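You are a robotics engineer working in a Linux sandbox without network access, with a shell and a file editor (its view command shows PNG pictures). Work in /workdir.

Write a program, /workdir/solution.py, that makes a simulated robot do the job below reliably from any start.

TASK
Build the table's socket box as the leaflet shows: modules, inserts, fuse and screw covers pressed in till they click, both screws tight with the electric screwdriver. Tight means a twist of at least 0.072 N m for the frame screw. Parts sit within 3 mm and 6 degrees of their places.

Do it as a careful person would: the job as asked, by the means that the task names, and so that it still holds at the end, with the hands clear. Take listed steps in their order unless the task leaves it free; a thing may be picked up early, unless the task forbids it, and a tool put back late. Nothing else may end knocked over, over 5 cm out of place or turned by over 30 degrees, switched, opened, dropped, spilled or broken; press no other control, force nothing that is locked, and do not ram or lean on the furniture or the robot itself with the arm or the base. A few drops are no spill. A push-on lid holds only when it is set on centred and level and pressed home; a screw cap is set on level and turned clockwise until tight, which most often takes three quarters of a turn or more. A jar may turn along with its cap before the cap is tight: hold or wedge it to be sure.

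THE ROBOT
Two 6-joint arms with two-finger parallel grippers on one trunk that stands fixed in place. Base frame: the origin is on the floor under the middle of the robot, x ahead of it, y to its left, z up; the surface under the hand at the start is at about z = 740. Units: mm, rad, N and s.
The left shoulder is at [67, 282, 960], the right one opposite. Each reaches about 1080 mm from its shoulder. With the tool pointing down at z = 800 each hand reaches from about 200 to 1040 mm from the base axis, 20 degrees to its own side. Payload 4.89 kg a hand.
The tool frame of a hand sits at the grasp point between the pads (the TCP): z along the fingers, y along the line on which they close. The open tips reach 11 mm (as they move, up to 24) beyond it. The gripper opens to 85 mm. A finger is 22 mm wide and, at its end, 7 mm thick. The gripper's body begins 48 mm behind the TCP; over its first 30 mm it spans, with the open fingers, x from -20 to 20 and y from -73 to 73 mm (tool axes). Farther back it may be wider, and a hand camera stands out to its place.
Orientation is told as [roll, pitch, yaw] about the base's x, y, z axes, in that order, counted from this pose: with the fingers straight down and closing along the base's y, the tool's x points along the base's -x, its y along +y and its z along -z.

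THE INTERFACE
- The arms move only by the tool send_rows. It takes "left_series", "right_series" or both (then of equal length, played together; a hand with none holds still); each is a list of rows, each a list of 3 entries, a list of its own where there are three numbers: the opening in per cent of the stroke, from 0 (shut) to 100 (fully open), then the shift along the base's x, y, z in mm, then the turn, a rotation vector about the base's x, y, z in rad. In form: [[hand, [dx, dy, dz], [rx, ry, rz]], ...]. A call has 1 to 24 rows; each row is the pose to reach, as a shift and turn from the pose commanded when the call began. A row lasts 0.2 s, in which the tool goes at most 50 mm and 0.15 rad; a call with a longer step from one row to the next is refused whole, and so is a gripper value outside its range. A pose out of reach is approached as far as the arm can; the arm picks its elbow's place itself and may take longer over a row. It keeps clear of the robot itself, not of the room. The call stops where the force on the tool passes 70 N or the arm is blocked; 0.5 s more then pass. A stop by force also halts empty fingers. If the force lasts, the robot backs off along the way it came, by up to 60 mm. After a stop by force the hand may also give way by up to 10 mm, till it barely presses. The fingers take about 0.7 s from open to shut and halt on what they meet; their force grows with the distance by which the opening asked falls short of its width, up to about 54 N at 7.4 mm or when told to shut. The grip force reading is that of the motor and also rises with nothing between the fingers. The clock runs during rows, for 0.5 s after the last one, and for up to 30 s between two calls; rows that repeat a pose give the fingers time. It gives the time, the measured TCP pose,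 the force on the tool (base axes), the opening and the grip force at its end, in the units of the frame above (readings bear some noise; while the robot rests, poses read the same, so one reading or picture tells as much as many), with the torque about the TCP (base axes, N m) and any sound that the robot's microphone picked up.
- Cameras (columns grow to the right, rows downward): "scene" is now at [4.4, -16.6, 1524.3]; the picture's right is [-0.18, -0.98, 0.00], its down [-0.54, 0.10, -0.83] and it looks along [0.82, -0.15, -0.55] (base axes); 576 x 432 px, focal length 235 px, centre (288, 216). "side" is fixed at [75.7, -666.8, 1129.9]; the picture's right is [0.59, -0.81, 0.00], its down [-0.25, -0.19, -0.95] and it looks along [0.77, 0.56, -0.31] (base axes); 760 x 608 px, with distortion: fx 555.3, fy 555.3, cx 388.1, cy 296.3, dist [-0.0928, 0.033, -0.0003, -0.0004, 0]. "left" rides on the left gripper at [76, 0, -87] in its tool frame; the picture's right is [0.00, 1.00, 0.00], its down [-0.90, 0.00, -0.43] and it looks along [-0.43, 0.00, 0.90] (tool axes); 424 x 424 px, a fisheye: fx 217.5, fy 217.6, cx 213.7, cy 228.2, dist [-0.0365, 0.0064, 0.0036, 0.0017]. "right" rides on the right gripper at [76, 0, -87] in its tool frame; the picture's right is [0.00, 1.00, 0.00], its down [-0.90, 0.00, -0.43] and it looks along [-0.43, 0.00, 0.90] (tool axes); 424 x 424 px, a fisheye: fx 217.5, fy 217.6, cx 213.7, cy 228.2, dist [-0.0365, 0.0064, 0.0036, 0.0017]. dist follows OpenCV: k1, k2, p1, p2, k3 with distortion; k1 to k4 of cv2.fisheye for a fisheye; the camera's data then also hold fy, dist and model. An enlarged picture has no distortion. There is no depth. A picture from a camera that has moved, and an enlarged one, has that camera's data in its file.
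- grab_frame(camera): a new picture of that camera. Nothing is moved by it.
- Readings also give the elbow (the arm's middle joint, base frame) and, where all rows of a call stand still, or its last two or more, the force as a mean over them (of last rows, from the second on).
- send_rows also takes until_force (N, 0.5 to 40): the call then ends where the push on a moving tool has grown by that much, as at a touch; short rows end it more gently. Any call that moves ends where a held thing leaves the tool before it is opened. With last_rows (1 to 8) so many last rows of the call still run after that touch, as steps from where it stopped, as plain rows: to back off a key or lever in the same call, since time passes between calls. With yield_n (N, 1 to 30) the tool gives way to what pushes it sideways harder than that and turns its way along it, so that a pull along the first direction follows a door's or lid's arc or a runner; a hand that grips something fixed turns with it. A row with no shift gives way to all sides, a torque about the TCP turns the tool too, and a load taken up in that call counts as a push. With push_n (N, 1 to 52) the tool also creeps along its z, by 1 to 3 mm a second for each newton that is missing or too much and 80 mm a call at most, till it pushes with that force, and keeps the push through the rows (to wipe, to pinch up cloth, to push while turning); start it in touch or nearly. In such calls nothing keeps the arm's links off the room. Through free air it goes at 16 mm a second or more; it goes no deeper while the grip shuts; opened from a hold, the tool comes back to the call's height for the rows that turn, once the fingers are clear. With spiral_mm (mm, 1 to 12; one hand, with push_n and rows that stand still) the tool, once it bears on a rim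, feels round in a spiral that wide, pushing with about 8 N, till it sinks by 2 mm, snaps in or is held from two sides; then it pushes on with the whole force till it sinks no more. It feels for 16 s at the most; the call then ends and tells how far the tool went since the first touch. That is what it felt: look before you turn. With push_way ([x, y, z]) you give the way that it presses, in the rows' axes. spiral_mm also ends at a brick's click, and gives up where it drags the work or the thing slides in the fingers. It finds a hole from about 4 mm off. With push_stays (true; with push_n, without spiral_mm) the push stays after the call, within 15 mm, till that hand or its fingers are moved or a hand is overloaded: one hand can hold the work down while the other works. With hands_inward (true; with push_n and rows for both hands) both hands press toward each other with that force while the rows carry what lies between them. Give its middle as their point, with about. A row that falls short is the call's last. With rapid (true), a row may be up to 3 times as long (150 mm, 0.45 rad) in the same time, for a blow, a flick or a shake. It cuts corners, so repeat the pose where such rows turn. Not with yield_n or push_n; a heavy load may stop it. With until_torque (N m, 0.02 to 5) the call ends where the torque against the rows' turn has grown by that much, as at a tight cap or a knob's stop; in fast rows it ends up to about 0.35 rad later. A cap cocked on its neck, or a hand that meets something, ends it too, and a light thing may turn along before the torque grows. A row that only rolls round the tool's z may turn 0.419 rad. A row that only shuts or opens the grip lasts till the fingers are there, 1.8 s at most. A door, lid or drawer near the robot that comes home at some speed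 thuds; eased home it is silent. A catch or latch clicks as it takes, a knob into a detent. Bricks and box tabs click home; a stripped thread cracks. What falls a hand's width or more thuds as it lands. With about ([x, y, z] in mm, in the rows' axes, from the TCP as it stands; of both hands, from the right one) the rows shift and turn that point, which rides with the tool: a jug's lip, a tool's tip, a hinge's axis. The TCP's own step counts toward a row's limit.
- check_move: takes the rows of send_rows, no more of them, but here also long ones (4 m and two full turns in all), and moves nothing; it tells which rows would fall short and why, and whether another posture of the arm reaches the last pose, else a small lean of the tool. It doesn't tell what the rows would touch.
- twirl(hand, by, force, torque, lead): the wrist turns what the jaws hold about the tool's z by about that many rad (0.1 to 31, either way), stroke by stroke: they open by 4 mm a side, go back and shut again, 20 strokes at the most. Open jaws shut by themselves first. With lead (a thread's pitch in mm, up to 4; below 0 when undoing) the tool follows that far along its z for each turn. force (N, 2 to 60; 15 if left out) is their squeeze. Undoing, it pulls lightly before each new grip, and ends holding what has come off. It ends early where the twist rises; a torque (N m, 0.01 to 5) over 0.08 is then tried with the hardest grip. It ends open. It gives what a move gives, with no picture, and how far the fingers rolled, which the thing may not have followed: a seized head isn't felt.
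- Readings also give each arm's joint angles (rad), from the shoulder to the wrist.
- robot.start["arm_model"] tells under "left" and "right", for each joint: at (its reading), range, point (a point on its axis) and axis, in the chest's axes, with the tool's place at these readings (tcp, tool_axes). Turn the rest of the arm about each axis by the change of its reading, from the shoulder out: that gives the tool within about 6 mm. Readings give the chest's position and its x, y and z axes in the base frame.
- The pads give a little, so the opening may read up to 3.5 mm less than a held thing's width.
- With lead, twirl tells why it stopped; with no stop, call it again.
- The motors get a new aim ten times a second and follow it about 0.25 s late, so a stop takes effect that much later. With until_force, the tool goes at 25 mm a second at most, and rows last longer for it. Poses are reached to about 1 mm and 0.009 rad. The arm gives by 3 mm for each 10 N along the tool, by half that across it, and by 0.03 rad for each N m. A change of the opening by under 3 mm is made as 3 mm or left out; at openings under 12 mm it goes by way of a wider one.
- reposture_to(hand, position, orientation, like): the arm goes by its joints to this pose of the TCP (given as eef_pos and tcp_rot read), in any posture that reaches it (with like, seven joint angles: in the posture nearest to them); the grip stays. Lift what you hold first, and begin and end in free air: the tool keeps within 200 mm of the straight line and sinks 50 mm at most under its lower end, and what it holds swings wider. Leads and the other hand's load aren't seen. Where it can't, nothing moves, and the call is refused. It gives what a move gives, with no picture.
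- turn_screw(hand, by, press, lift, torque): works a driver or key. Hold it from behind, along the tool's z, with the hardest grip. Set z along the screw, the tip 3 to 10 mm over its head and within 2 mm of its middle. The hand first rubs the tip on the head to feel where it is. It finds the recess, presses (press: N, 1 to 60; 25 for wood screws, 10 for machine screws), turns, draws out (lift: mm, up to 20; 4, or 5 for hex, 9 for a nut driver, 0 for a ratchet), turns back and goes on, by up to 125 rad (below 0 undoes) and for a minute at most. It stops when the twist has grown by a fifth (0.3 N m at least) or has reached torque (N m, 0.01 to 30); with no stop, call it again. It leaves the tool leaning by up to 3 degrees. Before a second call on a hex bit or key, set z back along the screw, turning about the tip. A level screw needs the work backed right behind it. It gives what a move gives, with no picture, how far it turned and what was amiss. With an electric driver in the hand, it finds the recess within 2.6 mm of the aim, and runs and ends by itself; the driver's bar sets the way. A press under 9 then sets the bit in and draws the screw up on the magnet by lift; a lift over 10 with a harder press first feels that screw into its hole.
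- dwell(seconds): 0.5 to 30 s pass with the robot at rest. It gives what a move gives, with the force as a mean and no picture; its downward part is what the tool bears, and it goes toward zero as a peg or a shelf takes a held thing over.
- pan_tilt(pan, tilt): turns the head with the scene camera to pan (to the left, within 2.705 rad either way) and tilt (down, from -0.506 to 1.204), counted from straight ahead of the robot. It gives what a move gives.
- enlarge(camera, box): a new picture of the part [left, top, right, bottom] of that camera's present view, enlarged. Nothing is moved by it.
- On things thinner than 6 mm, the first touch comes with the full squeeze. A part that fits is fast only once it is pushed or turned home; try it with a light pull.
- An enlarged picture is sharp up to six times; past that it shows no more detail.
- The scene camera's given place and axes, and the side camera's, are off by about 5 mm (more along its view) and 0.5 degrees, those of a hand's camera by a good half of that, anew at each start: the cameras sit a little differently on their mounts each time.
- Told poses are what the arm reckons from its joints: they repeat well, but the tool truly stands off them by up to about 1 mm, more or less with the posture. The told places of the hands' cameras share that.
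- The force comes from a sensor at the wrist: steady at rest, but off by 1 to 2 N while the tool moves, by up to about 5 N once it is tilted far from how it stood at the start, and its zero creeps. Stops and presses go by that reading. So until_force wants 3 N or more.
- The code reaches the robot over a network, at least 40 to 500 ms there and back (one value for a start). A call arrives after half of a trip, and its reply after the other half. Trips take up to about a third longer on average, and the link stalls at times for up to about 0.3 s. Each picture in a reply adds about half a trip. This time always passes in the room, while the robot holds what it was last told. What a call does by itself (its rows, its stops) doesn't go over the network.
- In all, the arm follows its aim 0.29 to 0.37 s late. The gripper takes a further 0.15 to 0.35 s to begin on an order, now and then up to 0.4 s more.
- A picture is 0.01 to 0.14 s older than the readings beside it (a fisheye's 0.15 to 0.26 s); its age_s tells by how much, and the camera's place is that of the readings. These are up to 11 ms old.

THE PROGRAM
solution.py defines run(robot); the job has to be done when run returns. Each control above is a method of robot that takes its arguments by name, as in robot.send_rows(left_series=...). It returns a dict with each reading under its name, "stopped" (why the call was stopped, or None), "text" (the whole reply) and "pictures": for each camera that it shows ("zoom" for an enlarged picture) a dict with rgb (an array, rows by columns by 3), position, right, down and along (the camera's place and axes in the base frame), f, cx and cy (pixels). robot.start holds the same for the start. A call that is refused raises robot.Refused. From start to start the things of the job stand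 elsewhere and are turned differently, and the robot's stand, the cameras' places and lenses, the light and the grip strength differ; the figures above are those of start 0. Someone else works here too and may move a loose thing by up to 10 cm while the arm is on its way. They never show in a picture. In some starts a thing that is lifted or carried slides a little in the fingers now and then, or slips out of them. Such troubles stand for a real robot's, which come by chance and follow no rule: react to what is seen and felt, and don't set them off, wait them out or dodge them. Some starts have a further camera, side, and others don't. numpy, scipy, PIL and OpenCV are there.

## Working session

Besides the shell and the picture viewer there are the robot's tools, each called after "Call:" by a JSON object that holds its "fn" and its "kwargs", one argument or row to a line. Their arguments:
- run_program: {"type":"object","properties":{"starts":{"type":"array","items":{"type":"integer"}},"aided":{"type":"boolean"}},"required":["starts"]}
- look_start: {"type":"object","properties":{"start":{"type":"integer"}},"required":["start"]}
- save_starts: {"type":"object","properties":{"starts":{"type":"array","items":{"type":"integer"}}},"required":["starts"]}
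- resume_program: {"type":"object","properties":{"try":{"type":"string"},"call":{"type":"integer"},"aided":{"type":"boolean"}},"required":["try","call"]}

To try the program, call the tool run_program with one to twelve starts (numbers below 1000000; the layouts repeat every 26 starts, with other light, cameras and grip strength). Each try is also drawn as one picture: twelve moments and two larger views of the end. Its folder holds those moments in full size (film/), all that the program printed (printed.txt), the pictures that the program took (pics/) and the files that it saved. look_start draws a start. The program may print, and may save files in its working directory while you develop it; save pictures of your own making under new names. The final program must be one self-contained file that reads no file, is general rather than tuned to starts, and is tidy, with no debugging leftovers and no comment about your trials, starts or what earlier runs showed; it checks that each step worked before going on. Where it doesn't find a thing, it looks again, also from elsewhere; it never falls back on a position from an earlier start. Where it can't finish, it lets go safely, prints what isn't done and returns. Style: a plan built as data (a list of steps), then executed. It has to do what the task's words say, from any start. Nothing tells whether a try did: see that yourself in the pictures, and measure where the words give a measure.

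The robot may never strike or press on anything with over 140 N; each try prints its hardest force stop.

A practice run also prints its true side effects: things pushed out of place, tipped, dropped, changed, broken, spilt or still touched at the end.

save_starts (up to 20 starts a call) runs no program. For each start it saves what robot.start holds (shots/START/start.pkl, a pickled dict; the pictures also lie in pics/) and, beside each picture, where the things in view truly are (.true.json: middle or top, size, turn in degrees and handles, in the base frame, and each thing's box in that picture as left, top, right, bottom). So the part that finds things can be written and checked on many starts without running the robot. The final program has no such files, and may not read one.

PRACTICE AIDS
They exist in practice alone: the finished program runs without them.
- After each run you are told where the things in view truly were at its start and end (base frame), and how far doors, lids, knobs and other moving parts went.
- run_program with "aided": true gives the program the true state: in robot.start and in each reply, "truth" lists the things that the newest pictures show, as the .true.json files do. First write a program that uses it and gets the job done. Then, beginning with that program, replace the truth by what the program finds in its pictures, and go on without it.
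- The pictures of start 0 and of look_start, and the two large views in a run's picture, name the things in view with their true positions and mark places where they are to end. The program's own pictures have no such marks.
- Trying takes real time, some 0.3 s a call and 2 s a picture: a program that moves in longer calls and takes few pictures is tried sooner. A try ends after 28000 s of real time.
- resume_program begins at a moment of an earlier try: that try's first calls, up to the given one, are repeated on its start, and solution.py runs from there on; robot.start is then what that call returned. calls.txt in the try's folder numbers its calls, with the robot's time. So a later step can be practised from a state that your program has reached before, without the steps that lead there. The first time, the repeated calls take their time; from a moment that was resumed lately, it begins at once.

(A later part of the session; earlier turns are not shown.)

```bash
cd /workdir && cat src/30_shapes.py src/35_parts.py
```

```text
# ----------------------------------------------------------------------------
# Shapes: the edges, colours and bulk of things, in their own frames
# ----------------------------------------------------------------------------

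class Boxes:
    """Solid boxes, which block the view and the way."""

    def __init__(self, poses=(), halves=()):
        self.poses, self.halves = np.reshape(poses, (-1, 4, 4)), np.reshape(halves, (-1, 3))

    @staticmethod
    def between(low, high, axes=None):
        box = Boxes(pose(np.add(low, high) / 2), np.abs(np.subtract(high, low)) / 2)
        return box.moved(pose(axes=axes))

    def __add__(self, other):
        return Boxes(np.concatenate([self.poses, other.poses]), np.concatenate([self.halves, other.halves]))

    def moved(self, t):
        return Boxes(t @ self.poses, self.halves)

    def grown(self, by):
        return Boxes(self.poses, np.maximum(self.halves + by, 0.01))

    def corners(self):
        signs = np.array(list(itertools.product((-1, 1), repeat=3)))
        return apply(self.poses, self.halves[:, None] * signs)

    def near(self, points, distance):
        """Those boxes that may come within this distance of the points."""
        points, corners = np.reshape(points, (-1, 3)), self.corners()
        keep = ((corners.min(1) < points.max(0) + distance) & (corners.max(1) > points.min(0) - distance)).all(1)
        return Boxes(self.poses[keep], self.halves[keep])

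    def distance(self, points):
        """From each point to the nearest box; below zero inside one."""
        least = np.full(points.shape[:-1], np.inf)
        for box, half in zip(self.poses, self.halves):
            beyond = np.abs((points - box[:3, 3]) @ box[:3, :3]) - half
            outside = np.sqrt((np.maximum(beyond, 0) ** 2).sum(-1))
            least = np.minimum(least, outside + np.minimum(beyond.max(-1), 0))
        return least

    def hide(self, points, eye):
        """Which of the points are hidden from the eye."""
        if not len(self.poses) or not len(points):
            return np.zeros(len(points), bool)
        back = inverse(self.poses)
        start = apply(back, points)
        rays = point_of(back, eye)[:, None] - start
        rays = np.where(np.abs(rays) < 1e-9, 1e-9, rays)
        middle, spread = -start / rays, self.halves[:, None] / np.abs(rays)
        enter, leave = (middle - spread).max(-1), (middle + spread).min(-1)
        return ((enter < leave) & (leave > 0) & (enter < 1)).any(0)


def rectangle(half_x, half_y, x=0.0, y=0.0):
    return np.array([(-half_x, -half_y), (half_x, -half_y), (half_x, half_y), (-half_x, half_y)]) + (x, y)


def circle(radius, x=0.0, y=0.0):
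    """A polygon whose sides touch the circle at their middles."""
    corners = heading(np.arange(24) * math.tau / 24)[:, :2]
    return corners * radius / math.cos(math.pi / 24) + (x, y)


def within(outline, point, margin):
    return cv2.pointPolygonTest(np.float32(outline), (float(point[0]), float(point[1])), True) > margin


class Shape:
    """A thing as the camera and the fingers meet it.

    edges: rows of the centre of the rounding (3), the direction (3), the normals of the two
    faces (3 each), the rounding's radius, and how clear the edge is when both faces show.
    spots: rows of a point on the surface (3) and its normal (3); colours: what each looks like.
    """

    def __init__(self, spacing):
        self.spacing = spacing
        self.edges, self.spots, self.colours = np.zeros((0, 14)), np.zeros((0, 6)), np.zeros(0, "U12")
        self.boxes = Boxes()

    def edge(self, a, b, first, second, rounding=0.0, crease=None, inset=0.0):
        a, b, first, second = (np.asarray(v, float) for v in (a, b, first, second))
        length, way = np.linalg.norm(b - a) - 2 * inset, unit(b - a)
        count = max(1, round(length / self.spacing))
        start = a + inset * way - rounding * (first + second) / (1 + first @ second)
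        crease = 1 / (1 + 3 * rounding ** 2) if crease is None else crease
        rows = [[*(start + way * length * (k + 0.5) / count), *way, *first, *second, rounding, crease]
                for k in range(count)]
        self.edges = np.vstack([self.edges, rows])
        return self

    def spot(self, point, normal, colour):
        self.spots = np.vstack([self.spots, [*point, *normal]])
        self.colours = np.append(self.colours, colour)
        return self

    @staticmethod
    def sides(outline, z):
        corners = np.column_stack([outline, np.full(len(outline), z)])
        return [(a, b, unit(np.cross(b - a, Z))) for a, b in zip(corners, np.roll(corners, -1, 0))]

    def rim(self, outline, z, up=1, outward=1, rounding=0.0):
        """The edge round a level face, or (outward -1) round a hole or (0) a print on it."""
        for a, b, normal in self.sides(outline, z):
            self.edge(a, b, up * Z, outward * normal if outward else up * Z, rounding,
                      inset=0 if len(outline) > 20 else rounding + 0.3)
        return self

    def face(self, outline, z, colour, up=1, margin=1.0):
        low, high = outline.min(0) + 1.5 * margin, outline.max(0) - 1.5 * margin
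        counts = np.maximum(((high - low) / (2 * self.spacing)).round().astype(int) + 1, 2)
        for point in itertools.product(*map(np.linspace, low, high, counts)):
            if within(outline, point, margin / 2):
                self.spot((*point, z), up * Z, colour)
        return self

    def walls(self, outline, low, high, colour, rounding=0.0):
        sides = self.sides(outline, 0)
        for (a, b, normal), (_, _, following) in zip(sides, sides[1:] + sides[:1]):
            if np.cross(normal, following)[2] > 0:
                self.edge(b + low * Z, b + high * Z, normal, following, rounding, inset=rounding + 0.3)
            count = max(1, round(np.linalg.norm(b - a) / (4 * self.spacing)))
            for k, level in itertools.product(range(count if colour else 0), (0.3, 0.7)):
                self.spot(a + (b - a) * (k + 0.5) / count + (low + level * (high - low)) * Z, normal, colour)
        return self

    def prism(self, outline, low, high, colour, rounding=0.0):
        self.rim(outline, high, 1, 1, rounding).rim(outline, low, -1, 1, rounding)
        self.face(outline, high, colour).face(outline, low, colour, -1)
        return self.walls(outline, low, high, colour, rounding)

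    def solid(self, low, high, axes=None):
        self.boxes += Boxes.between(low, high, axes)
        return self

    def block(self, half_x, half_y, low, high, colour, rounding=0.0):
        self.prism(rectangle(half_x, half_y), low, high, colour, rounding)
        return self.solid((-half_x, -half_y, low), (half_x, half_y, high))

    def turned(self, profile, colour):
        """A body of revolution about z; the profile gives (radius, z) from the bottom up."""
        profile = np.array(profile, float)
        normals = unit(np.diff(profile, axis=0)[:, ::-1] * (1, -1))
        for (radius, z), below, above in zip(profile[1:], normals, normals[1:]):
            bend = below[0] * above[1] - below[1] * above[0]
            for a, b, out in self.sides(circle(radius), z) if bend > 0 else ():
                self.edge(a, b, below[0] * out + below[1] * Z, above[0] * out + above[1] * Z, crease=bend ** 4)
        for (radius, low), (upper, high), normal in zip(profile, profile[1:], normals):
            count = round(math.hypot(upper - radius, high - low) / (2 * self.spacing))
            for k, out in itertools.product((np.arange(count) + 0.5) / max(count, 1), heading(np.arange(10) * 0.628)):
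                self.spot((radius + k * (upper - radius)) * out + (low + k * (high - low)) * Z,
                          normal[0] * out + normal[1] * Z, colour)
            for angle in np.arange(4) * math.pi / 2 if radius == upper else ():
                first, second = heading(angle), heading(angle + math.pi / 2)
                corner = radius * (first + second)
                self.edge(corner + low * Z, corner + high * Z, first, second, radius, crease=0, inset=0.2)
                self.solid((-0.92 * radius, -0.38 * radius, low), (0.92 * radius, 0.38 * radius, high),
                           turn(angle / 2 * Z))
        return self

    def mark(self, outline, z, colour=None, hole=False):
        """A print on the top face, or a hole in it."""
        keep = [normal_z < 0.9 or abs(height - z) > 4 or not within(outline, (x, y), -1)
                for x, y, height, _, _, normal_z in self.spots]
        self.spots, self.colours = self.spots[keep], self.colours[keep]
        self.rim(outline, z, outward=-1 if hole else 0)
        return self.face(outline, z, colour) if colour else self

    def add(self, other, place):
        """Takes in another shape, which stands at this place."""
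        for name in ("edges", "spots"):
            rows = getattr(other, name).copy()
            for first in range(0, min(12, rows.shape[1]), 3):
                rows[:, first:first + 3] = rows[:, first:first + 3] @ place[:3, :3].T
            rows[:, :3] += place[:3, 3]
            setattr(self, name, np.vstack([getattr(self, name), rows]))
        self.colours = np.concatenate([self.colours, other.colours])
        self.boxes += other.boxes.moved(place)
        return self


BAYS = 49.0 * (np.arange(6) - 2.5)
SCREW_X, POCKET_X, FUSE_X, SLOT_X = 155.5, 10.5, 11.0, 173.5


def housing_shape():
    end = np.array([(179, -28), (179, -10.4), (173.6, -10.4), (173.6, -15.4), (164.7, -15.4),
                    (164.7, 15.4), (173.6, 15.4), (173.6, 10.4), (179, 10.4), (179, 28)])
    outline = np.vstack([end, -end])
    shape = Shape(3.0).solid((-179, -28, -20), (179, 28, 20))
    for a, b, normal in shape.sides(outline, 20):
        shape.edge(a, b, Z, normal, inset=0.3)
    shape.walls(rectangle(179, 28), -20, 20, None).face(outline, 20, "aluminium")
    for x in BAYS:
        shape.mark(rectangle(22.9, 22.9, x), 20, "aluminium", hole=True)
    for x in (-SCREW_X, SCREW_X):
        shape.mark(circle(2.8, x), 20, hole=True)
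    return shape


def frame_shape():
    shape = Shape(3.0).prism(rectangle(179, 28), -5.5, 5.5, "black", 0.6)
    window = rectangle(146.3, 23.3)
    shape.mark(window, 5.5, hole=True).rim(window, -5.5, -1, -1)
    for sign in (-1, 1):
        shape.mark(circle(3.2, sign * SCREW_X), 5.5, hole=True)
        shape.solid((-179, sign * 23.3, -5.5), (179, sign * 28, 5.5))
        shape.solid((sign * 146.3, -28, -5.5), (sign * 179, 28, 5.5))
        for x in np.linspace(-140, 140, 40):
            shape.spot((x, sign * 25.6, 5.5), Z, "black")
    return shape


def module_shape(colour):
    shape = Shape(2.0).block(22.5, 22.5, -8, 22, colour)
    foot = rectangle(21.5, 21.5)
    shape.rim(foot, -22, -1, 1, 2.0).face(foot, -22, colour, -1).walls(foot, -22, -8, colour, 2.0)
    return shape.solid((-21.5, -21.5, -22), (21.5, 21.5, -8))


def switch_shape():
    shape = module_shape("black").mark(rectangle(7, 13, -10.5), 25, "red")
    return shape.mark(circle(6.4, FUSE_X), 22, hole=True).solid((-17.5, -13, 22), (-3.5, 13, 25))


def mains_shape():
    return module_shape("white").mark(circle(19.5), 22, "white", hole=True)


def charger_shape():
    shape = module_shape("teal")
    for y in (-7.7, 7.7):
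        shape.mark(rectangle(8, 3, 0, y), 22, "print")
    return shape


def carrier_shape(colour):
    shape = module_shape(colour)
    for x in (-POCKET_X, POCKET_X):
        shape.mark(rectangle(7.9, 8.9, x), 22, "hole", hole=True)
    return shape


def tee_shape(colour):
    half = np.array([(-8.5, -15), (-0.5, -15), (-0.5, -10), (8.5, -10)])
    shape = Shape(1.2).prism(np.vstack([half, half[::-1] * (1, -1)]), -13, 13, colour, 0.8)
    return shape.solid((-8.5, -15, -13), (-0.5, 15, 13)).solid((-0.5, -10, -13), (8.5, 10, 13))


def insert_shape(colour):
    return Shape(1.2).block(7.5, 8.5, -13, 13, colour, 0.8)


def fuse_shape():
    body = [(2.5, -12), (4.2, -12), (6, -10), (6, 13), (5, 14), (0, 14)]
    return Shape(1.2).turned(body, "orange").turned([(0, -14), (1.5, -14), (2.5, -13), (2.5, -12)], "steel")


def screw_shape():
    profile = [(0, -10), (1.7, -10), (2.4, -9), (2.4, 6), (4.25, 6), (4.25, 9), (3.3, 10), (0, 10)]
    return Shape(0.8).turned(profile, "steel")


def cover_shape():
    return Shape(0.8).turned([(0, -5), (7.7, -5), (7.7, 3), (4, 4.6), (0, 5)], "white")


def finger_shape():
    """The two pads of the open gripper, in the tool frame."""
    shape, tip = Shape(1.0), tip_length(STROKE)
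    for sign in (-1, 1):
        inner, strip, outer = (sign * (STROKE / 2 + y) for y in (0.44, 2.03, 7.1))
        root = tip - 37.03
        shape.edge((-PAD_HALF, inner, root), (-PAD_HALF, inner, tip - 7), -X, -sign * Y)
        for y in (strip, outer):
            shape.edge((PAD_HALF, y, root), (PAD_HALF, y, tip - 7), X, X)
        shape.edge((PAD_HALF, strip, root), (PAD_HALF, outer, root), X, X, inset=0.5)
        shape.edge((PAD_HALF, inner, tip), (PAD_HALF, outer, tip), X, Z, 4.03, crease=0, inset=0.8)
    return shape


def leaflet_shape():
    """The lower part of the leaning leaflet; x runs along its foot."""
    back = turn(-0.44 * X)
    sheet = Shape(8.0).edge((-210, 0, 0), (210, 0, 0), -Y, -Y)
    for x in (-210, 210):
        sheet.edge((x, 0, 0), (x, 0, 100), -Y, -Y)
    for x, z in itertools.product(np.linspace(-200, 200, 25), (6, 20, 35)):
        sheet.spot((x, 0, z), -Y, "white")
    shape = Shape(8.0).add(sheet, pose(axes=back)).solid((-212, 0, 0), (212, 60, 297), back)
    return shape.solid((-212, 50, 0), (212, 200, 20))


def block_shape():
    shape = Shape(3.0).block(58, 18, -7.5, 7.5, "wood")
    for x, radius in ((-42, 2.8), (0, 2.8), (42, 6.5)):
        shape.mark(circle(radius, x), 7.5, hole=True)
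    return shape


def stand_shape():
    return Shape(3.0).block(55, 30, -32.5, 32.5, "wood")


def driver_shape():
    """The electric screwdriver, from the tip of its bit; the red end of its bar points along -y."""
    shape = Shape(3.0).block(20, 20, 65, 187, "orange", 5.0).solid((-14, -14, 45), (14, 14, 65))
    return shape.solid((-4, -35, 54), (4, 25, 63)).solid((-3, -3, 0), (3, 3, 45))


UPRIGHT, ON_ITS_BACK, ON_ITS_SIDE = np.eye(3), turn(math.pi / 2 * Y), turn(math.pi / 2 * X)


@dataclass(eq=False)
class Kind:
    """One kind of part; in its own frame it stands as it does in the finished box."""
    shape: Shape
    colour: str
    rests: list             # the ways in which it lies on the table, the usual one first
    symmetry: int = 1       # how many turns about its z leave it the same; 0 if it is round

    def height(self, axes):
        """How high its origin is above the table when it rests with these axes."""
        edges = self.shape.edges
        lowest = edges[:, :3] @ axes[2] - edges[:, 12]
        return -lowest.min()


KINDS = {
    "leaflet": Kind(leaflet_shape(), "white", [UPRIGHT]),
    "stand": Kind(stand_shape(), "wood", [UPRIGHT], 2),
    "driver": Kind(driver_shape(), "orange", [UPRIGHT]),
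    "block": Kind(block_shape(), "wood", [UPRIGHT]),
    "housing": Kind(housing_shape(), "aluminium", [UPRIGHT], 2),
    "frame": Kind(frame_shape(), "black", [UPRIGHT], 2),
    "switch": Kind(switch_shape(), "black", [UPRIGHT]),
    "mains": Kind(mains_shape(), "white", [UPRIGHT], 2),
    "charger": Kind(charger_shape(), "teal", [UPRIGHT], 2),
    "grey carrier": Kind(carrier_shape("grey"), "grey", [UPRIGHT], 2),
    "beige carrier": Kind(carrier_shape("beige"), "beige", [UPRIGHT], 2),
    "inlet": Kind(tee_shape("black"), "black", [UPRIGHT]),
    "grommet": Kind(tee_shape("red"), "red", [UPRIGHT]),
    "fuse": Kind(fuse_shape(), "orange", [ON_ITS_BACK], 0),
    "cover": Kind(cover_shape(), "white", [UPRIGHT], 0),
    "screw": Kind(screw_shape(), "steel", [turn(math.radians(80) * Y)], 0),
    **{f"{colour} insert": Kind(insert_shape(colour), colour, [ON_ITS_BACK], 2)
       for colour in ("blue", "yellow", "purple", "green")},
}
```

```bash
cd /workdir && cat src/40_vision.py
```

```text
# ----------------------------------------------------------------------------
# Vision: laying shapes over pictures
# ----------------------------------------------------------------------------

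def sample(image, pixels):
    """The image's values at these pixels, which have the form (rows, columns, 2)."""
    return cv2.remap(image, np.float32(pixels), None, cv2.INTER_LINEAR, borderMode=cv2.BORDER_REPLICATE)


# Tint (log of red and of blue over green), its tolerance, and the range of the log brightness,
# all in a light that gives the table its usual green and the brightness 1.
TABLE_GREEN = np.array([0.86, 1.0, 0.87])
COLOURS = {
    "table": (-0.15, -0.14, 0.07, -0.9, 0.4), "aluminium": (-0.03, 0.0, 0.08, -0.8, 2.0),
    "white": (-0.01, -0.03, 0.08, -0.15, 2.0), "grey": (-0.03, 0.01, 0.08, -0.9, 0.15),
    "black": (-0.03, 0.01, 0.12, -4.0, -0.35), "hole": (0.0, -0.1, 0.5, -5.0, -0.45),
    "print": (-0.05, -0.02, 0.2, -5.0, 2.0), "steel": (-0.08, -0.07, 0.14, -3.0, 2.0),
    "beige": (0.08, -0.22, 0.1, -0.6, 0.7), "wood": (0.2, -0.42, 0.14, -1.1, 0.5),
    "teal": (-0.85, 0.0, 0.15, -1.5, 0.5), "green": (-0.65, -0.5, 0.15, -1.6, 0.4),
    "blue": (-0.45, 0.52, 0.17, -1.5, 0.5), "purple": (0.2, 0.45, 0.17, -1.6, 0.4),
    "yellow": (0.12, -1.05, 0.17, -1.2, 0.6), "orange": (0.6, -0.78, 0.2, -1.2, 0.6),
    "red": (1.0, -0.08, 0.2, -1.3, 0.6),
}


def table_colour(rgb, expected):
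    """The colour of the table in this picture: that of the pixels with about the expected tint."""
    pixels = cv2.blur(rgb, (3, 3))[::4, ::4].reshape(-1, 3) + 3.0
    tint = np.log(pixels / expected)
    alike = np.linalg.norm(tint - tint.mean(1, keepdims=True), axis=1) < 0.06
    return np.median(pixels[alike], 0) if alike.mean() > 0.1 else expected


def colour_map(picture, name):
    """How well each pixel has this colour, from 0 to 1."""
    cache = picture.cache
    if "tint" not in cache:
        even = (cv2.GaussianBlur(np.float32(picture.rgb), (0, 0), 0.8) + 3) * np.float32(
            TABLE_GREEN / table_colour(picture.rgb, picture.table))
        cache["tint"], cache["light"] = np.log(even[..., ::2] / even[..., 1:2]), np.log(even.mean(2))
    if name not in cache:
        *usual, tolerance, darkest, lightest = COLOURS[name]
        usual, tint, light = np.float32(usual), cache["tint"], cache["light"]
        if usual @ usual > 0.22:        # glare and shade pale or deepen a strong colour
            usual = usual * np.clip(tint @ usual / (usual @ usual), 0.55, 1.5)[..., None]
        match = np.clip(2 - 1.5 * np.linalg.norm(tint - usual, axis=2) / tolerance, 0, 1)
        match *= np.clip(0.5 + 5 * np.minimum(light - darkest, lightest - light), 0, 1)
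        if name == "steel":             # it mirrors the table, and shows by its glints and shades
            patchy = np.abs(light - cv2.medianBlur(light, 5)) + np.abs(light - cv2.blur(light, (11, 11)))
            match *= np.clip(cv2.blur(patchy, (3, 3)) / 0.06 - 0.5, 0, 1)
        cache[name] = match
    return cache[name]


def hand_boxes(opening):
    """The gripper as boxes in the tool frame, for what it hides."""
    half, tip, boxes = opening / 2, tip_length(opening), Boxes.between((-38, -42, -130), (32, 42, -62))
    boxes += Boxes.between((-20, -30, -70), (20, 30, -48))
    for sign in (-1, 1):
        boxes += Boxes.between((-11, sign * (half + 0.3), tip - 38), (11, sign * (half + 7.5), tip - 1))
        boxes += Boxes.between((-8, sign * (half + 7), tip - 38), (8, sign * (half + 13.5), tip - 4))
        boxes += Boxes.between((-19, sign * (half - 1), tip - 56), (19, sign * (half + 30), tip - 38))
        boxes += Boxes.between((-19, sign * (half * 0.4 + 2), -70), (19, sign * (half + 40), tip - 56))
    return boxes


class View:
    """A picture together with what stands in the way in it."""

    def __init__(self, picture, others=Boxes()):
        self.picture = picture
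        self.blockers = (others + hand_boxes(picture.opening).moved(picture.tool)).grown(0.5)

    def _shown(self, shape, place, local, normals):
        """Which of these surface points of the placed shape are in sight."""
        points, eye = apply(place, local), self.picture.eye
        shown = self.picture.inside(self.picture.project(points))
        blockers = self.blockers.near(np.vstack([points[shown], eye]), 0)
        shown[shown] = ~(shape.boxes.grown(-0.2).hide((local + 0.4 * normals)[shown], point_of(inverse(place), eye))
                         | blockers.hide(points[shown], eye))
        return shown

    def outline(self, shape, place):
        """The shape's visible edges: their points, their normals in the picture, their weights."""
        centres, ways, first, second, radius, clear = np.split(shape.edges, (3, 6, 9, 12, 13), 1)
        sight = unit(point_of(inverse(place), self.picture.eye) - centres)
        a, b = (first * sight).sum(1, keepdims=True), (second * sight).sum(1, keepdims=True)
        crease = (a > 0) & (b > 0)
        normals = unit(np.where(crease, first + second, first * abs(b) + second * abs(a)))
        weights = np.where(crease, clear * (np.minimum(a, b) > 0.12), 1.0 * ((a > 0) | (b > 0)))[:, 0]
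        keep = (weights > 0.05) & (np.abs((ways * sight).sum(1)) < 0.95)
        local = centres + radius * normals
        keep[keep] = self._shown(shape, place, local[keep], (normals * (1 + radius))[keep])
        points = apply(place, local[keep])
        along = unit(self.picture.project(points + ways[keep] @ place[:3, :3].T) - self.picture.project(points))
        return points, along[:, ::-1] * (1, -1), weights[keep]

    def spots(self, shape, place):
        """The shape's visible spots of colour."""
        local, normals = shape.spots[:, :3], shape.spots[:, 3:]
        keep = (unit(point_of(inverse(place), self.picture.eye) - local) * normals).sum(1) > 0.3
        keep[keep] = self._shown(shape, place, local[keep], normals[keep])
        return apply(place, local[keep]), shape.colours[keep]

    def edge_offsets(self, pixels, across, reach):
        """How far along `across` the nearest good edge lies from each pixel, and how clear it is."""
        if "smooth" not in self.picture.cache:
            self.picture.cache["smooth"] = cv2.GaussianBlur(np.float32(self.picture.rgb), (0, 0), 0.7)
        offsets = np.arange(-math.ceil(reach) - 2, math.ceil(reach) + 2.1, 0.5)
        lines = pixels[:, None] + offsets[:, None] * across[:, None]
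        along = (across[:, ::-1] * (1, -1))[:, None]
        profile = sum(sample(self.picture.cache["smooth"], lines + k * along) for k in (-2, 0, 2)) / 3
        slope = np.linalg.norm(profile[:, 4:] - profile[:, :-4], axis=2)
        contrast = slope / (profile[:, 2:-2].mean(2) + 40)
        offsets = offsets[2:-2]
        peak = np.zeros(slope.shape, bool)
        peak[:, 1:-1] = (slope[:, 1:-1] >= slope[:, :-2]) & (slope[:, 1:-1] > slope[:, 2:])
        clarity = peak * contrast ** 2 / (contrast ** 2 + 0.09 ** 2)
        best = (clarity * contrast ** 0.3 * np.exp(-(offsets / reach) ** 2))[:, 1:-1].argmax(1) + 1
        rows = np.arange(len(pixels))
        before, top, after = (slope[rows, best + k] for k in (-1, 0, 1))
        fraction = np.clip(0.5 * (after - before) / np.maximum(2 * top - before - after, 1e-6), -1, 1)
        return offsets[best] + 0.5 * fraction, clarity[rows, best]


def firmness(axis, slide, spin, lift, lean):
    """Weights for a thing that lies against a plane: it may slide and spin in it, but hardly leave it."""
    normal = np.outer(axis, axis)
    weights = np.zeros((6, 6))
    weights[:3, :3] = normal / lift ** 2 + (np.eye(3) - normal) / slide ** 2
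    weights[3:, 3:] = normal / spin ** 2 + (np.eye(3) - normal) / lean ** 2
    return weights


def fit(sights, guess, prior, reaches=(6, 4, 3, 2, 2), expected=None):
    """Moves a shape from the guess till its edges lie on those of the pictures.

    sights: pairs of a view and the shape that it shows. Gives the pose and the share of the
    edges that were found.
    """
    place, support, pivot = guess, 0.0, None
    expected = guess if expected is None else expected
    for reach in reaches:
        outlines = [(view, *view.outline(shape, place)) for view, shape in sights]
        outlines = [outline for outline in outlines if len(outline[1]) > 5]
        if not outlines:
            return guess, 0.0
        if pivot is None:
            pivot = point_of(inverse(place), np.vstack([outline[1] for outline in outlines]).mean(0))
        middle, rows = point_of(place, pivot), []
        for view, points, across, weights in outlines:
            picture = view.picture
            pixels = picture.project(points)
            offsets, clarity = view.edge_offsets(pixels, across, reach)
            slopes = np.stack([((picture.project(points + 0.01 * e) - pixels) * across).sum(1) / 0.01
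                               for e in (X, Y, Z)], 1)
            noise = math.hypot(0.4, 0.05 * picture.scale(middle))
            rows.append(np.column_stack([slopes, np.cross(points - middle, slopes), offsets]) / noise)
            rows[-1] = np.column_stack([rows[-1], weights, clarity])
        rows = np.vstack(rows)
        jacobian, offsets, weights, clarity = rows[:, :6], rows[:, 6], rows[:, 7], rows[:, 8]
        astray = np.concatenate([point_of(expected, pivot) - middle,
                                 turn_vector(expected[:3, :3] @ place[:3, :3].T)])
        twist = np.zeros(6)
        for width in (2.0 * reach, 1.2 * reach, 0.7 * reach, 0.7 * reach):
            trust = weights * clarity / (1 + ((offsets - jacobian @ twist) / width) ** 2) ** 2
            weighted = jacobian.T * trust * min(1, 60 / weights.sum())
            twist = np.linalg.solve(weighted @ jacobian + prior, weighted @ offsets + prior @ astray)
        place = twisted(place, twist, middle)
        support = np.average(clarity / (1 + ((offsets - jacobian @ twist) / 3) ** 4), weights=weights)
        fit.last = (offsets - jacobian @ twist, weights * clarity)
    return place, support


def edge_maps(picture, spread):
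    """For eight directions, how clear an edge runs within `spread` pixels of each pixel."""
    if ("edges", spread) not in picture.cache:
        smooth = cv2.GaussianBlur(np.float32(picture.rgb), (0, 0), 0.8)
        slopes = np.stack([cv2.Sobel(smooth, -1, *order) / 4 for order in ((1, 0), (0, 1))], -1)
        energy = (slopes ** 2).sum(-1)
        main = np.take_along_axis(slopes, energy.argmax(2)[..., None, None], 2)[:, :, 0]
        contrast = energy.sum(2) / (smooth.mean(2) + 40) ** 2
        angle, maps = np.arctan2(main[..., 1], main[..., 0]), []
        for k in range(8):
            clarity = contrast / (contrast + 0.14 ** 2) * np.cos(angle - np.float32(k * math.pi / 8)) ** 6
            clarity = cv2.dilate(clarity, np.ones((spread // 2 * 2 + 1,) * 2))
            maps.append(cv2.GaussianBlur(clarity, (0, 0), 0.3 + 0.35 * spread))
        picture.cache["edges", spread] = np.stack(maps)
    return picture.cache["edges", spread]


def look_up(maps, layers, pixels):
    columns, rows = np.moveaxis(np.rint(pixels).astype(int), -1, 0)
    return maps[layers, rows.clip(0, maps.shape[1] - 1), columns.clip(0, maps.shape[2] - 1)]


def search(sights, places, shifts, step):
    """Tries every one of the places with every shift, and gives the pose that matches best."""
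    best, most = places[0], -1.0
    for place in places:
        edges, colours = [np.zeros((len(shifts), 0))], [np.zeros((len(shifts), 0))]
        for view, shape in sights:
            picture = view.picture
            points, across, weights = view.outline(shape, place)
            if len(points) > 5:
                few = np.flatnonzero(weights > 0.5)[::len(points) // 150 + 1]
                layers = np.rint(np.arctan2(across[few, 1], across[few, 0]) * 8 / math.pi).astype(int) % 8
                spread = min((1, 2, 4, 8), key=lambda n: abs(n - step * picture.scale(points.mean(0))))
                pixels = picture.project(points[few] + shifts[:, None])
                edges.append(look_up(edge_maps(picture, spread), layers, pixels))
            points, names = view.spots(shape, place)
            for name in set(names):
                pixels = picture.project(points[names == name][::len(points) // 80 + 1] + shifts[:, None])
                colours.append(look_up(colour_map(picture, name)[None], 0, pixels))
        scores = sum(found.sum(1) / (found.shape[1] + 2) for found in map(np.hstack, (edges, colours)))
        if scores.max() > most:
            best, most = shifted(place, shifts[scores.argmax()]), scores.max()
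    return best


def grid(axes, reach, step):
    """Shifts along these axes, up to `reach` either way."""
    steps = np.linspace(-reach, reach, 2 * math.ceil(reach / step) + 1)
    return np.array(list(itertools.product(steps, repeat=len(axes)))) @ np.array(axes)


def colour_share(sights, place, only=None):
    """The share of the shape's visible spots (or of those of one colour) that look as they should."""
    found = [np.zeros(0)]
    for view, shape in sights:
        points, names = view.spots(shape, place)
        for name in set(names) & {only} if only else set(names):
            pixels = view.picture.project(points[names == name])
            found.append(look_up(colour_map(view.picture, name)[None], 0, pixels))
    found = np.concatenate(found)
    return found.sum() / (len(found) + 0.5)


def locate(shape, guess, views, reach, swing, axis=Z, lift=1.0, lean=0.005):
    """Finds a shape that may be `reach` mm and `swing` rad from the guess, square to the axis.

    Gives its pose, and a score from 0 to 1 for how well the pictures bear it out.
    """
    sights = [(view, shape) for view in views]
    points = np.vstack([view.outline(shape, guess)[0] for view in views] + [np.zeros((0, 3))])
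    if len(points) < 10:
        return guess, 0.0
    middle = points.mean(0)
    size = np.linalg.norm(np.cross(points - middle, axis), axis=1).mean() * 1.3
    finest = 1.5 / max(view.picture.scale(middle) for view in views)
    first = unit(np.cross(axis, guess[:3, np.abs(axis @ guess[:3, :3]).argmin()]))
    place, step = guess, max(reach / 8, finest, size * swing / 40)
    while True:
        angles = grid([[1]], min(swing, math.pi), 1.5 * step / size)
        places = [twisted(place, np.concatenate([np.zeros(3), angle * axis]), middle) for angle in angles]
        place = search(sights, places, grid([first, np.cross(axis, first)], reach, step), step)
        if step < 2.5 * finest:
            break
        reach, swing, step = 1.5 * step, min(swing, 2 * step / size), max(step / 3, finest)
    place, support = fit(sights, place, firmness(axis, 3.0, 3.0 / size, lift, lean))
    return place, math.sqrt(support * colour_share(sights, place))


class TopView:
    """The table as seen from above, put together from several pictures."""
    CELL = 2.0
    ORIGIN, CELLS = np.array([480.0, -760.0]), (380, 760)

    def __init__(self, pictures, known):
        self.pictures, self.known = pictures, known
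        self.clear = [self._clear(picture) for picture in pictures]
        table, self.coverage = self.colour("table", TABLE)
        self.bare = table > 0.5
        cells = cv2.findNonZero(cv2.morphologyEx(np.uint8(self.bare), cv2.MORPH_OPEN, np.ones((11, 11))))
        self.on_table = np.zeros(self.CELLS, np.uint8)
        if cells is not None:
            cv2.fillConvexPoly(self.on_table, cv2.convexHull(cells), 1)

    def _clear(self, picture):
        """The pixels that show neither the hand nor a thing that is known already."""
        clear = np.ones(picture.rgb.shape[:2], np.float32)
        for corners in (self.known.grown(2) + hand_boxes(picture.opening).moved(picture.tool)).corners():
            if ((corners - picture.eye) @ picture.place[:3, 2]).min() > 5:
                cv2.fillConvexPoly(clear, cv2.convexHull(np.int32(picture.project(corners))), 0)
        return clear

    def colour(self, name, level):
        """For each cell, how well it has this colour, and how many pictures show it."""
        to_base = np.array([[0, self.CELL, self.ORIGIN[0]], [self.CELL, 0, self.ORIGIN[1]], [0, 0, level]])
        total = np.zeros(self.CELLS + (2,), np.float32)
        for picture, clear in zip(self.pictures, self.clear):
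            lens = np.array([[picture.f, 0, picture.centre[0]], [0, picture.f, picture.centre[1]], Z])
            warp = lens @ picture.place[:3, :3].T @ (to_base - np.outer(picture.eye, Z))
            layers = cv2.GaussianBlur(np.dstack([colour_map(picture, name) * clear, clear]), (0, 0),
                                      0.4 * self.CELL * picture.f / (picture.eye[2] - level))
            ahead = warp[2, 0] * np.arange(self.CELLS[1]) + warp[2, 1] * np.arange(self.CELLS[0])[:, None]
            total += (ahead + warp[2, 2] > 0)[..., None] * cv2.warpPerspective(
                layers, warp, self.CELLS[::-1], flags=cv2.INTER_LINEAR | cv2.WARP_INVERSE_MAP)
        return total[..., 0] / np.maximum(total[..., 1], 0.5), total[..., 1]

    def candidates(self, kind, rest, count):
        """The poses at which the table shows a patch of this kind's colour and form."""
        shape, height = kind.shape, kind.height(rest)
        spots = shape.spots[(shape.colours == kind.colour) & (shape.spots[:, 3:] @ rest[2] > 0.3), :3] @ rest.T
        colour, _ = self.colour(kind.colour, TABLE + height + spots[:, 2].mean())
        size, moat = np.linalg.norm(spots[:, :2], axis=1).max(), 2 + 2 * shape.spacing + 0.3 * height
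        half = math.ceil((size + moat + 8) / self.CELL)
        best, headings = np.zeros(self.CELLS, np.float32), np.zeros(self.CELLS)
        for angle in np.arange(0, math.tau / (kind.symmetry or 1), min(8 / size, 0.5)):
            inner = np.zeros((2 * half + 1,) * 2, np.float32)
            np.add.at(inner, tuple(np.int32(np.rint((spots @ turn(angle * Z).T)[:, :2] / self.CELL) + half).T), 1)
            away = cv2.distanceTransform(np.uint8(inner == 0), cv2.DIST_L2, 3) * self.CELL
            outer = (away > moat) & (away < moat + 8)
            match = cv2.filter2D(colour, -1, inner / inner.sum() - 0.7 * outer / outer.sum(),
                                 borderType=cv2.BORDER_CONSTANT)
            headings[match > best] = angle
            best = np.maximum(best, match)
        best *= self.on_table | (size > 100)
        for _ in range(count):
            cell = np.unravel_index(best.argmax(), best.shape)
            if best[cell] < 0.15:
                return
            yield pose([*(self.ORIGIN + self.CELL * np.array(cell)), TABLE + height], turn(headings[cell] * Z) @ rest)
            cv2.circle(best, (int(cell[1]), int(cell[0])), int(min(size, 30) / self.CELL + 4), 0, -1)

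    def find(self, kind, rests):
        """The best match for this kind in the pictures: its pose and its score."""
        best = None, 0.0
        for rest in rests:
            for guess in self.candidates(kind, rest, 3):
                views = [View(picture, self.known) for picture in self.pictures]
                shown = np.array([len(view.outline(kind.shape, guess)[0]) for view in views])
                size = np.ptp(kind.shape.edges[:, :3], axis=0).max()
                order = [k for k in np.argsort(-shown)[:2 if size < 100 else 6] if shown[k] > 0.3 * shown.max()]
                swing = 0.0 if kind.symmetry == 0 and rest[2, 2] > 0.9 else math.pi if size < 100 else 16 / size
                found = locate(kind.shape, guess, [views[k] for k in order], min(4 + size / 6, 16), swing)
                best = max(best, found, key=lambda pair: pair[1])
                if best[1] > 0.8:
                    return best
        return best


def calibrate(arm):
    """Finds where the hand's camera truly sits, by the open fingers in its picture."""
    picture = arm.photo(point_of(arm.tool, (0, 0, 0)), 62)
    mount = picture.place = inverse(picture.tool) @ picture.place
    view = View(picture)
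    view.blockers = Boxes()
    sights = [(view, finger_shape())]
    fingers = search(sights, [pose()], grid([X, Y, Z], 10, 0.9), 0.9)
    fingers, support = fit(sights, fingers, firmness(Z, 3, 0.004, 3, 0.004), expected=pose())
    if support > 0.8:
        arm.camera_fix = inverse(arm.mount) @ inverse(fingers) @ mount
    return support > 0.8
```

```bash
cd /workdir && cat src/50_motion.py src/55_bench.py dev/c2.py dev/lib.py dev/mk.sh
```

```text
# ----------------------------------------------------------------------------
# Moving clear of things
# ----------------------------------------------------------------------------

ROOM_HALF_WIDTH = 770.0


def gaps(centres, radii, boxes):
    """For each set of balls, how near it comes to a box, to the table or to the room's sides."""
    if not centres.size:
        return np.zeros(centres.shape[:-2])
    nearest = np.minimum(centres[..., 2] - TABLE, ROOM_HALF_WIDTH - np.abs(centres[..., 1]))
    return (np.minimum(nearest, boxes.near(centres, np.max(radii) + 40).distance(centres)) - radii).min(-1)


def clearance(side, tools, balls, boxes):
    """How near the arm comes to things at each tool pose; minus infinity where it doesn't reach."""
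    posture = Posture(side, tools)
    ok, out = posture.ok, np.full(len(tools), -np.inf)
    out[ok] = np.minimum(gaps(apply(tools[ok], balls[:, :3]), balls[:, 3], boxes),
                         gaps(posture.centres[ok], posture.radii, boxes))
    return out


def route(side, start, goal, balls, boxes):
    """Rows that lead from the start to the goal clear of everything, slowly where things are near."""
    ends = np.stack([start, goal])
    rolls, room = Posture(side, ends).roll, clearance(side, ends, balls, boxes).clip(-3, 12)
    turning = abs(rolls[1] - rolls[0]) + np.linalg.norm(goal[:3, 2] - start[:3, 2])
    homeward = unit((ARM_BASE * [1, SIDES[side], 1] - ends[:, :3, 3]) * [1, 1, 0])
    detours = itertools.product((0, 12, 25, 45, 70, 110, 160, 230, 300), (0, 25, 70, 150, 260))
    for rise, pull in sorted(detours, key=lambda detour: detour[0] + 1.2 * detour[1]):
        over = ends[:, :3, 3] + pull * homeward
        over[:, 2] = np.maximum(over[:, 2], over[:, 2].min() + rise)
        corners = np.stack([start[:3, 3], *over, goal[:3, 3]])
        lengths = np.linalg.norm(np.diff(corners, axis=0), axis=1) + [1e-3, 120 * turning + 1e-3, 1e-3]
        marks = np.concatenate([[0], lengths.cumsum()])
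        along = np.linspace(0, marks[-1], int(marks[-1] / 4) + 2)
        share = np.interp(along, marks, (0, 0, 1, 1))
        places = np.stack([np.interp(along, marks, column) for column in corners.T], 1)
        tools = rolled_tools(side, places, start[:3, 2] + share[:, None] * (goal[:3, 2] - start[:3, 2]),
                             rolls[0] + share * (rolls[1] - rolls[0]))
        wanted = np.minimum(np.minimum(room[0] + 0.15 * along, room[1] + 0.15 * along[::-1]), 12) - 1
        check = (along > 8) if not Posture(side, start).ok else along >= 0
        if (clearance(side, tools[check][::5], balls, boxes) < wanted[check][::5]).any():
            continue
        free = clearance(side, tools, balls, boxes)
        if (free >= wanted)[check].all():
            steps = np.linalg.norm(np.diff(places, axis=0), axis=1)
            turns = np.linalg.norm(turn_vector(tools[1:, :3, :3] @ tools[:-1, :3, :3].swapaxes(1, 2)), axis=1)
            pace = np.clip(1.2 * np.maximum(free[1:], 0), 10, 42)
            time = np.concatenate([[0], np.maximum(steps / pace, turns / 0.115).cumsum()])
            rows = np.searchsorted(time, np.linspace(0, time[-1], math.ceil(time[-1]) + 1)[1:-1])
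            return [*tools[rows], goal, goal]
    return None


@lru_cache(None)
def leanings():
    """Tool axes in every direction, upright or leaning about the fingers' closing line."""
    yaws, tilts = np.radians(np.arange(0, 360, 15)), np.radians(np.arange(-45, 61, 15))
    return (turn(yaws[:, None] * Z)[:, None] @ turn(tilts[:, None] * Y) @ DOWN).reshape(-1, 3, 3)


# ----------------------------------------------------------------------------
# The bench: what is known about the things, and how to go and look at them
# ----------------------------------------------------------------------------

THINGS = ["leaflet", "stand", "housing", "frame", "block", "switch", "mains 1", "mains 2", "charger",
          "grey carrier", "beige carrier", "inlet", "grommet", "fuse", "blue insert", "yellow insert",
          "purple insert", "green insert", "cover 1", "cover 2", "screw 1", "screw 2"]


class Thing:
    """One thing on the table. Once it sits in or on another, it goes where that one goes."""

    def __init__(self, name):
        self.name, self.kind = name, KINDS[name.rstrip(" 12")]
        self.base, self.seat = None, None

    @property
    def place(self):
        return self.seat if self.base is None else self.base.place @ self.seat

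    def put(self, place, base=None):
        self.base, self.seat = base, place if base is None else inverse(base.place) @ place


class Bench:
    def __init__(self, robot):
        self.arms = {side: Arm(robot, side) for side in SIDES}
        self.things = {name: Thing(name) for name in THINGS + ["driver"]}
        self.top = None

    def __getitem__(self, name):
        return self.things[name]

    def boxes(self, *without):
        known = [thing for thing in self.things.values() if thing.seat is not None and thing not in without]
        return sum((thing.kind.shape.boxes.moved(thing.place) for thing in known), Boxes())

    def travel(self, arm, goal, held=None):
        """Takes the hand to the goal through free air; the other arm keeps out of the way."""
        for other in self.arms.values():
            if other is not arm:
                self.park(other)
        self._go(arm, goal, held)

    def park(self, arm):
        self._go(arm, pose([460, -450 * SIDES[arm.side], 1050], DOWN))

    def _go(self, arm, goal, held=None):
        if np.allclose(goal, arm.aim, atol=0.01):
            return
        balls = np.vstack([hand_balls(round(arm.opening)), arm.load])
        rows = route(arm.side, arm.aim, goal, balls, self.boxes(held))
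        if rows is None:
            raise Trouble(f"the {arm.side} arm finds no free way")
        if not arm.send(rows) or gap(arm.tool, goal)[0] > 3:
            raise Trouble(f"the {arm.side} arm did not get through ({arm.stopped})")

    def survey(self, offset=0.0):
        """Pictures of the whole table from above; the cameras are set up on the way."""
        pictures = []
        for side, arm in self.arms.items():
            stations = [(770, 0.0, 715, y) for y in (520, 312, 104)] + [(900, 0.25, 955, y) for y in (104, 312, 520)]
            taken, ready = [], arm.table is not None
            for x, lean, target, y in stations:
                y = offset - y * SIDES[side]
                self.travel(arm, pose([x - abs(offset) / 2, y, 1035], turn(-lean * Y) @ DOWN))
                ready = ready or calibrate(arm)
                taken.append(arm.photo(np.array([target, y, TABLE + 10]), 165))
            arm.table = np.median([picture.rgb[120:300:4, 120:300:4] for picture in taken], (0, 1, 2)) + 3
            for picture in taken:
                picture.table, picture.place = arm.table, arm.camera(picture.tool)
            pictures += taken
        self.top = TopView(pictures, Boxes())
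        return pictures

    def viewpoint(self, point, directions, thing=None, distance=160.0, sides=SIDES):
        """An arm and a tool pose to see the point from, as nearly as can be from one of the directions."""
        boxes, best = self.boxes(), (np.inf, None, None)
        for side, angle in itertools.product(sides, (0.4, 0.15)):
            arm = self.arms[side]
            sight = np.array([-math.sin(angle), 0, math.cos(angle)])
            tools = pose(point - leanings() @ (arm.mount[:3, 3] + distance * sight), leanings())
            looks = -leanings() @ sight
            posture, now = Posture(side, tools), Posture(side, arm.aim)
            costs = (np.arccos((looks @ unit(directions).T).max(1).clip(-1, 1)) + 0.03 * np.abs(posture.roll - now.roll)
                     + 0.1 * (arm.aim[0, 3] < 500) + 0.1 * np.arccos(-tools[:, 2, 2].clip(-1, 1)))
            free = clearance(side, tools, hand_balls(round(arm.opening)), boxes) > 12
            for k in np.flatnonzero(free)[np.argsort(costs[free])]:
                if costs[k] < best[0] and not self.boxes(thing).hide(point[None], point + distance * looks[k])[0]:
                    best = costs[k], arm, tools[k]
        if best[1] is None:
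            raise Trouble("there is no place to look from")
        return best[1:]
import pickle
def plain(p): return dict(rgb=p.rgb,place=p.place,f=p.f,centre=p.centre,tool=p.tool,opening=p.opening,table=p.table)
def run(robot):
    b=Bench(robot); S=b.survey(); out=[]
    for name in THINGS:
        t=b[name]; P,score=TopView(S,b.boxes()).find(t.kind,t.kind.rests[:1]); t.put(P)
        if name=='stand':
            if P[1,0]>0: t.put(P@pose(axes=turn(math.pi*Z)))
            b['driver'].put(t.place@pose([0,0,0]),t)
    def shot(name,local,dirs,radius,dist=160,sides=SIDES):
        t=b[name]; pt=point_of(t.place,local)
        try:
            arm,tool=b.viewpoint(pt,np.array([dirs],float),t,dist,sides); b.travel(arm,tool)
            out.append((name,arm.side,plain(arm.photo(pt,radius))))
        except Trouble as e: print(name,e)
    def around(a,el): return heading(np.array(a))*math.cos(el)+Z*math.sin(el)
    try:
        for name,side,local,rad in (('block','right',(0,0,7),68),('beige carrier','left',(0,0,5),45)):
            arm=b.arms[side]; pt=point_of(b[name].place,local)
            for yaw,tilt in [(a,0) for a in (-2.2,-1.2,0,1.2,2.2,2.9)]+[(0,0.4),(0,-0.5),(-1.5,0.4),(1.5,0.4),(2.8,0.5)]:
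                R=turn(yaw*Z)@turn(tilt*Y)@DOWN; tool=pose(pt-R@[0,0,75],R)
                if clearance(side,tool[None],hand_balls(85),b.boxes())[0]>8:
                    b.travel(arm,tool); out.append((name,side,plain(arm.photo(pt,rad))))
        for a in (math.pi,math.pi-0.9,math.pi+0.9):
            shot('driver',(0,0,125),around(a,0.6),85,230); shot('stand',(0,0,25),around(a,0.6),70,220)
        for x in (-158,158):
            for a,el in ((math.pi,1.5),(math.pi-0.8,0.9),(math.pi+0.8,0.9)):
                shot('housing',(x,0,12),around(a,el),42); shot('frame',(x,0,3),around(a,el),40)
        shot('housing',(0,0,15),around(math.pi,1.1),55)
        for name in ('switch','mains 1','charger','grey carrier','inlet','fuse','blue insert','purple insert','cover 1','screw 1'):
            P=b[name].place; d=P[:3,2] if P[2,2]<0.5 else P[:3,0]; a0=math.atan2(d[1],d[0])
            r=np.linalg.norm(b[name].kind.shape.edges[:,:3],axis=1).max()+6
            for a,el in ((a0,0.8),(a0+math.pi-0.5,0.8),(a0+math.pi/2,1.3)): shot(name,(0,0,0),around(a,el),r)
    finally:
        pickle.dump(({n:t.place for n,t in b.things.items()},out),open('data.pkl','wb'))
import glob,pickle,sys,json,os,time
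exec('\n'.join(open(f).read() for f in sorted(glob.glob('/workdir/src/*.py'))))
np.set_printoptions(suppress=True,precision=2,linewidth=170)
def pic(d): return Picture(d['rgb'],d['place'],d['f'],d['centre'],d['tool'],d['opening'])
def load(folder):
    d=pickle.load(open(folder+'/data.pkl','rb'))
    return [pic(p) for p in d['survey']],{s:[pic(p) for p in v] for s,v in d['fingers'].items()}
def sheet(ims,cols,out='/workdir/pics/m.png',size=None,rot=False,labels=None):
    ims=[np.ascontiguousarray(i[::-1,::-1] if rot else i) for i in ims]
    if size: ims=[cv2.resize(i,(size,int(size*i.shape[0]/i.shape[1])),interpolation=cv2.INTER_AREA if size<i.shape[1] else cv2.INTER_CUBIC) for i in ims]
    H=max(i.shape[0] for i in ims);W=max(i.shape[1] for i in ims)
    M=np.zeros(((len(ims)+cols-1)//cols*H,cols*W,3),np.uint8)
    for k,im in enumerate(ims):
        if labels: im=im.copy(); cv2.putText(im,str(labels[k]),(3,12),0,0.4,(255,255,0),1)
        M[k//cols*H:k//cols*H+im.shape[0],k%cols*W:k%cols*W+im.shape[1]]=im
    cv2.imwrite(out,M[:,:,::-1])
def truths(s):
    T={}
    for f in glob.glob(f'/workdir/shots/{s}/pics/*.true.json'):
        for t in json.load(open(f))['things']: T[(t['name'],tuple(t['centre']))]=t
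    return list(T.values())
def draw(view,shape,place,im=None,k=2,col=(255,255,0),gamma=1):
    if im is None: im=cv2.resize((255*(view.picture.rgb/255.)**gamma).astype('u1'),None,fx=k,fy=k,interpolation=cv2.INTER_CUBIC)
    pts,ac,w=view.outline(shape,place)
    for p,ww in zip(view.picture.project(pts),w):
        cv2.circle(im,tuple(np.round(((p+.5)*k-.5)*8).astype(int)),6,col if ww>0.5 else (0,255,255),-1,cv2.LINE_AA,3)
    return im
NAMES={'socket':'housing','power':'inlet','cable':'grommet','trim':'frame','switch':'switch','mains':'mains','charger':'charger','grey':'grey carrier','beige':'beige carrier','blue':'blue insert','yellow':'yellow insert','purple':'purple insert','green':'green insert','fuse':'fuse','frame':'screw','screw':'cover'}
def true_pose(t):
    name=NAMES[t['name'].split()[0]]; k=KINDS[name]; yaw=math.radians(t['yaw'])+(math.pi if t['tilt']>45 else 0)
    R=turn(yaw*Z)@k.rests[0]
    return name,pose([*t['centre'][:2],TABLE+k.height(k.rests[0])],R)
def fix_of(p):
    q=Picture(p.rgb,inverse(p.tool)@p.place,p.f,p.centre,pose(),p.opening)
    v=View(q); v.blockers=Boxes(); S=[(v,finger_shape())]
    g=search(S,[pose()],grid([X,Y,Z],9,0.9),0.9)
    g,sup=fit(S,g,firmness(Z,3,0.004,3,0.004),expected=pose())
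    return inverse(q.place)@inverse(g)@q.place,sup
def survey_of(s):
    f=f'/workdir/dev/survey{s}.pkl'
    if not os.path.exists(f):
        S,F=load(f'/workdir/runs/013_start{s}')
        for i,side in enumerate(SIDES):
            fix,sup=fix_of(F[side][0]); print(s,side,fix[:3,3],round(sup,2))
            for p in S[6*i:6*i+6]: p.place=p.place@fix
        pickle.dump([dict(rgb=p.rgb,place=p.place,f=p.f,centre=p.centre,tool=p.tool,opening=p.opening) for p in S],open(f,'wb'))
    S=[pic(d) for d in pickle.load(open(f,'rb'))]
    for i in (0,6):
        w=np.median(np.vstack([p.rgb[120:300:4,120:300:4].reshape(-1,3) for p in S[i:i+6]]),0)+3
        for p in S[i:i+6]: p.table=w
    return S
def closeups(folder):
    places,out=pickle.load(open(folder+'/data.pkl','rb'))
    return places,[(n,side,Picture(**d)) for n,side,d in out]
def kind_of(n): return KINDS[n.rstrip(' 12')]
def others_of(places,*names): return sum((kind_of(n).shape.boxes.moved(P) for n,P in places.items() if n not in names and P is not None),Boxes())
cd /workdir; cat src/*.py "$@" > solution.py; python3 -c "import solution"
```

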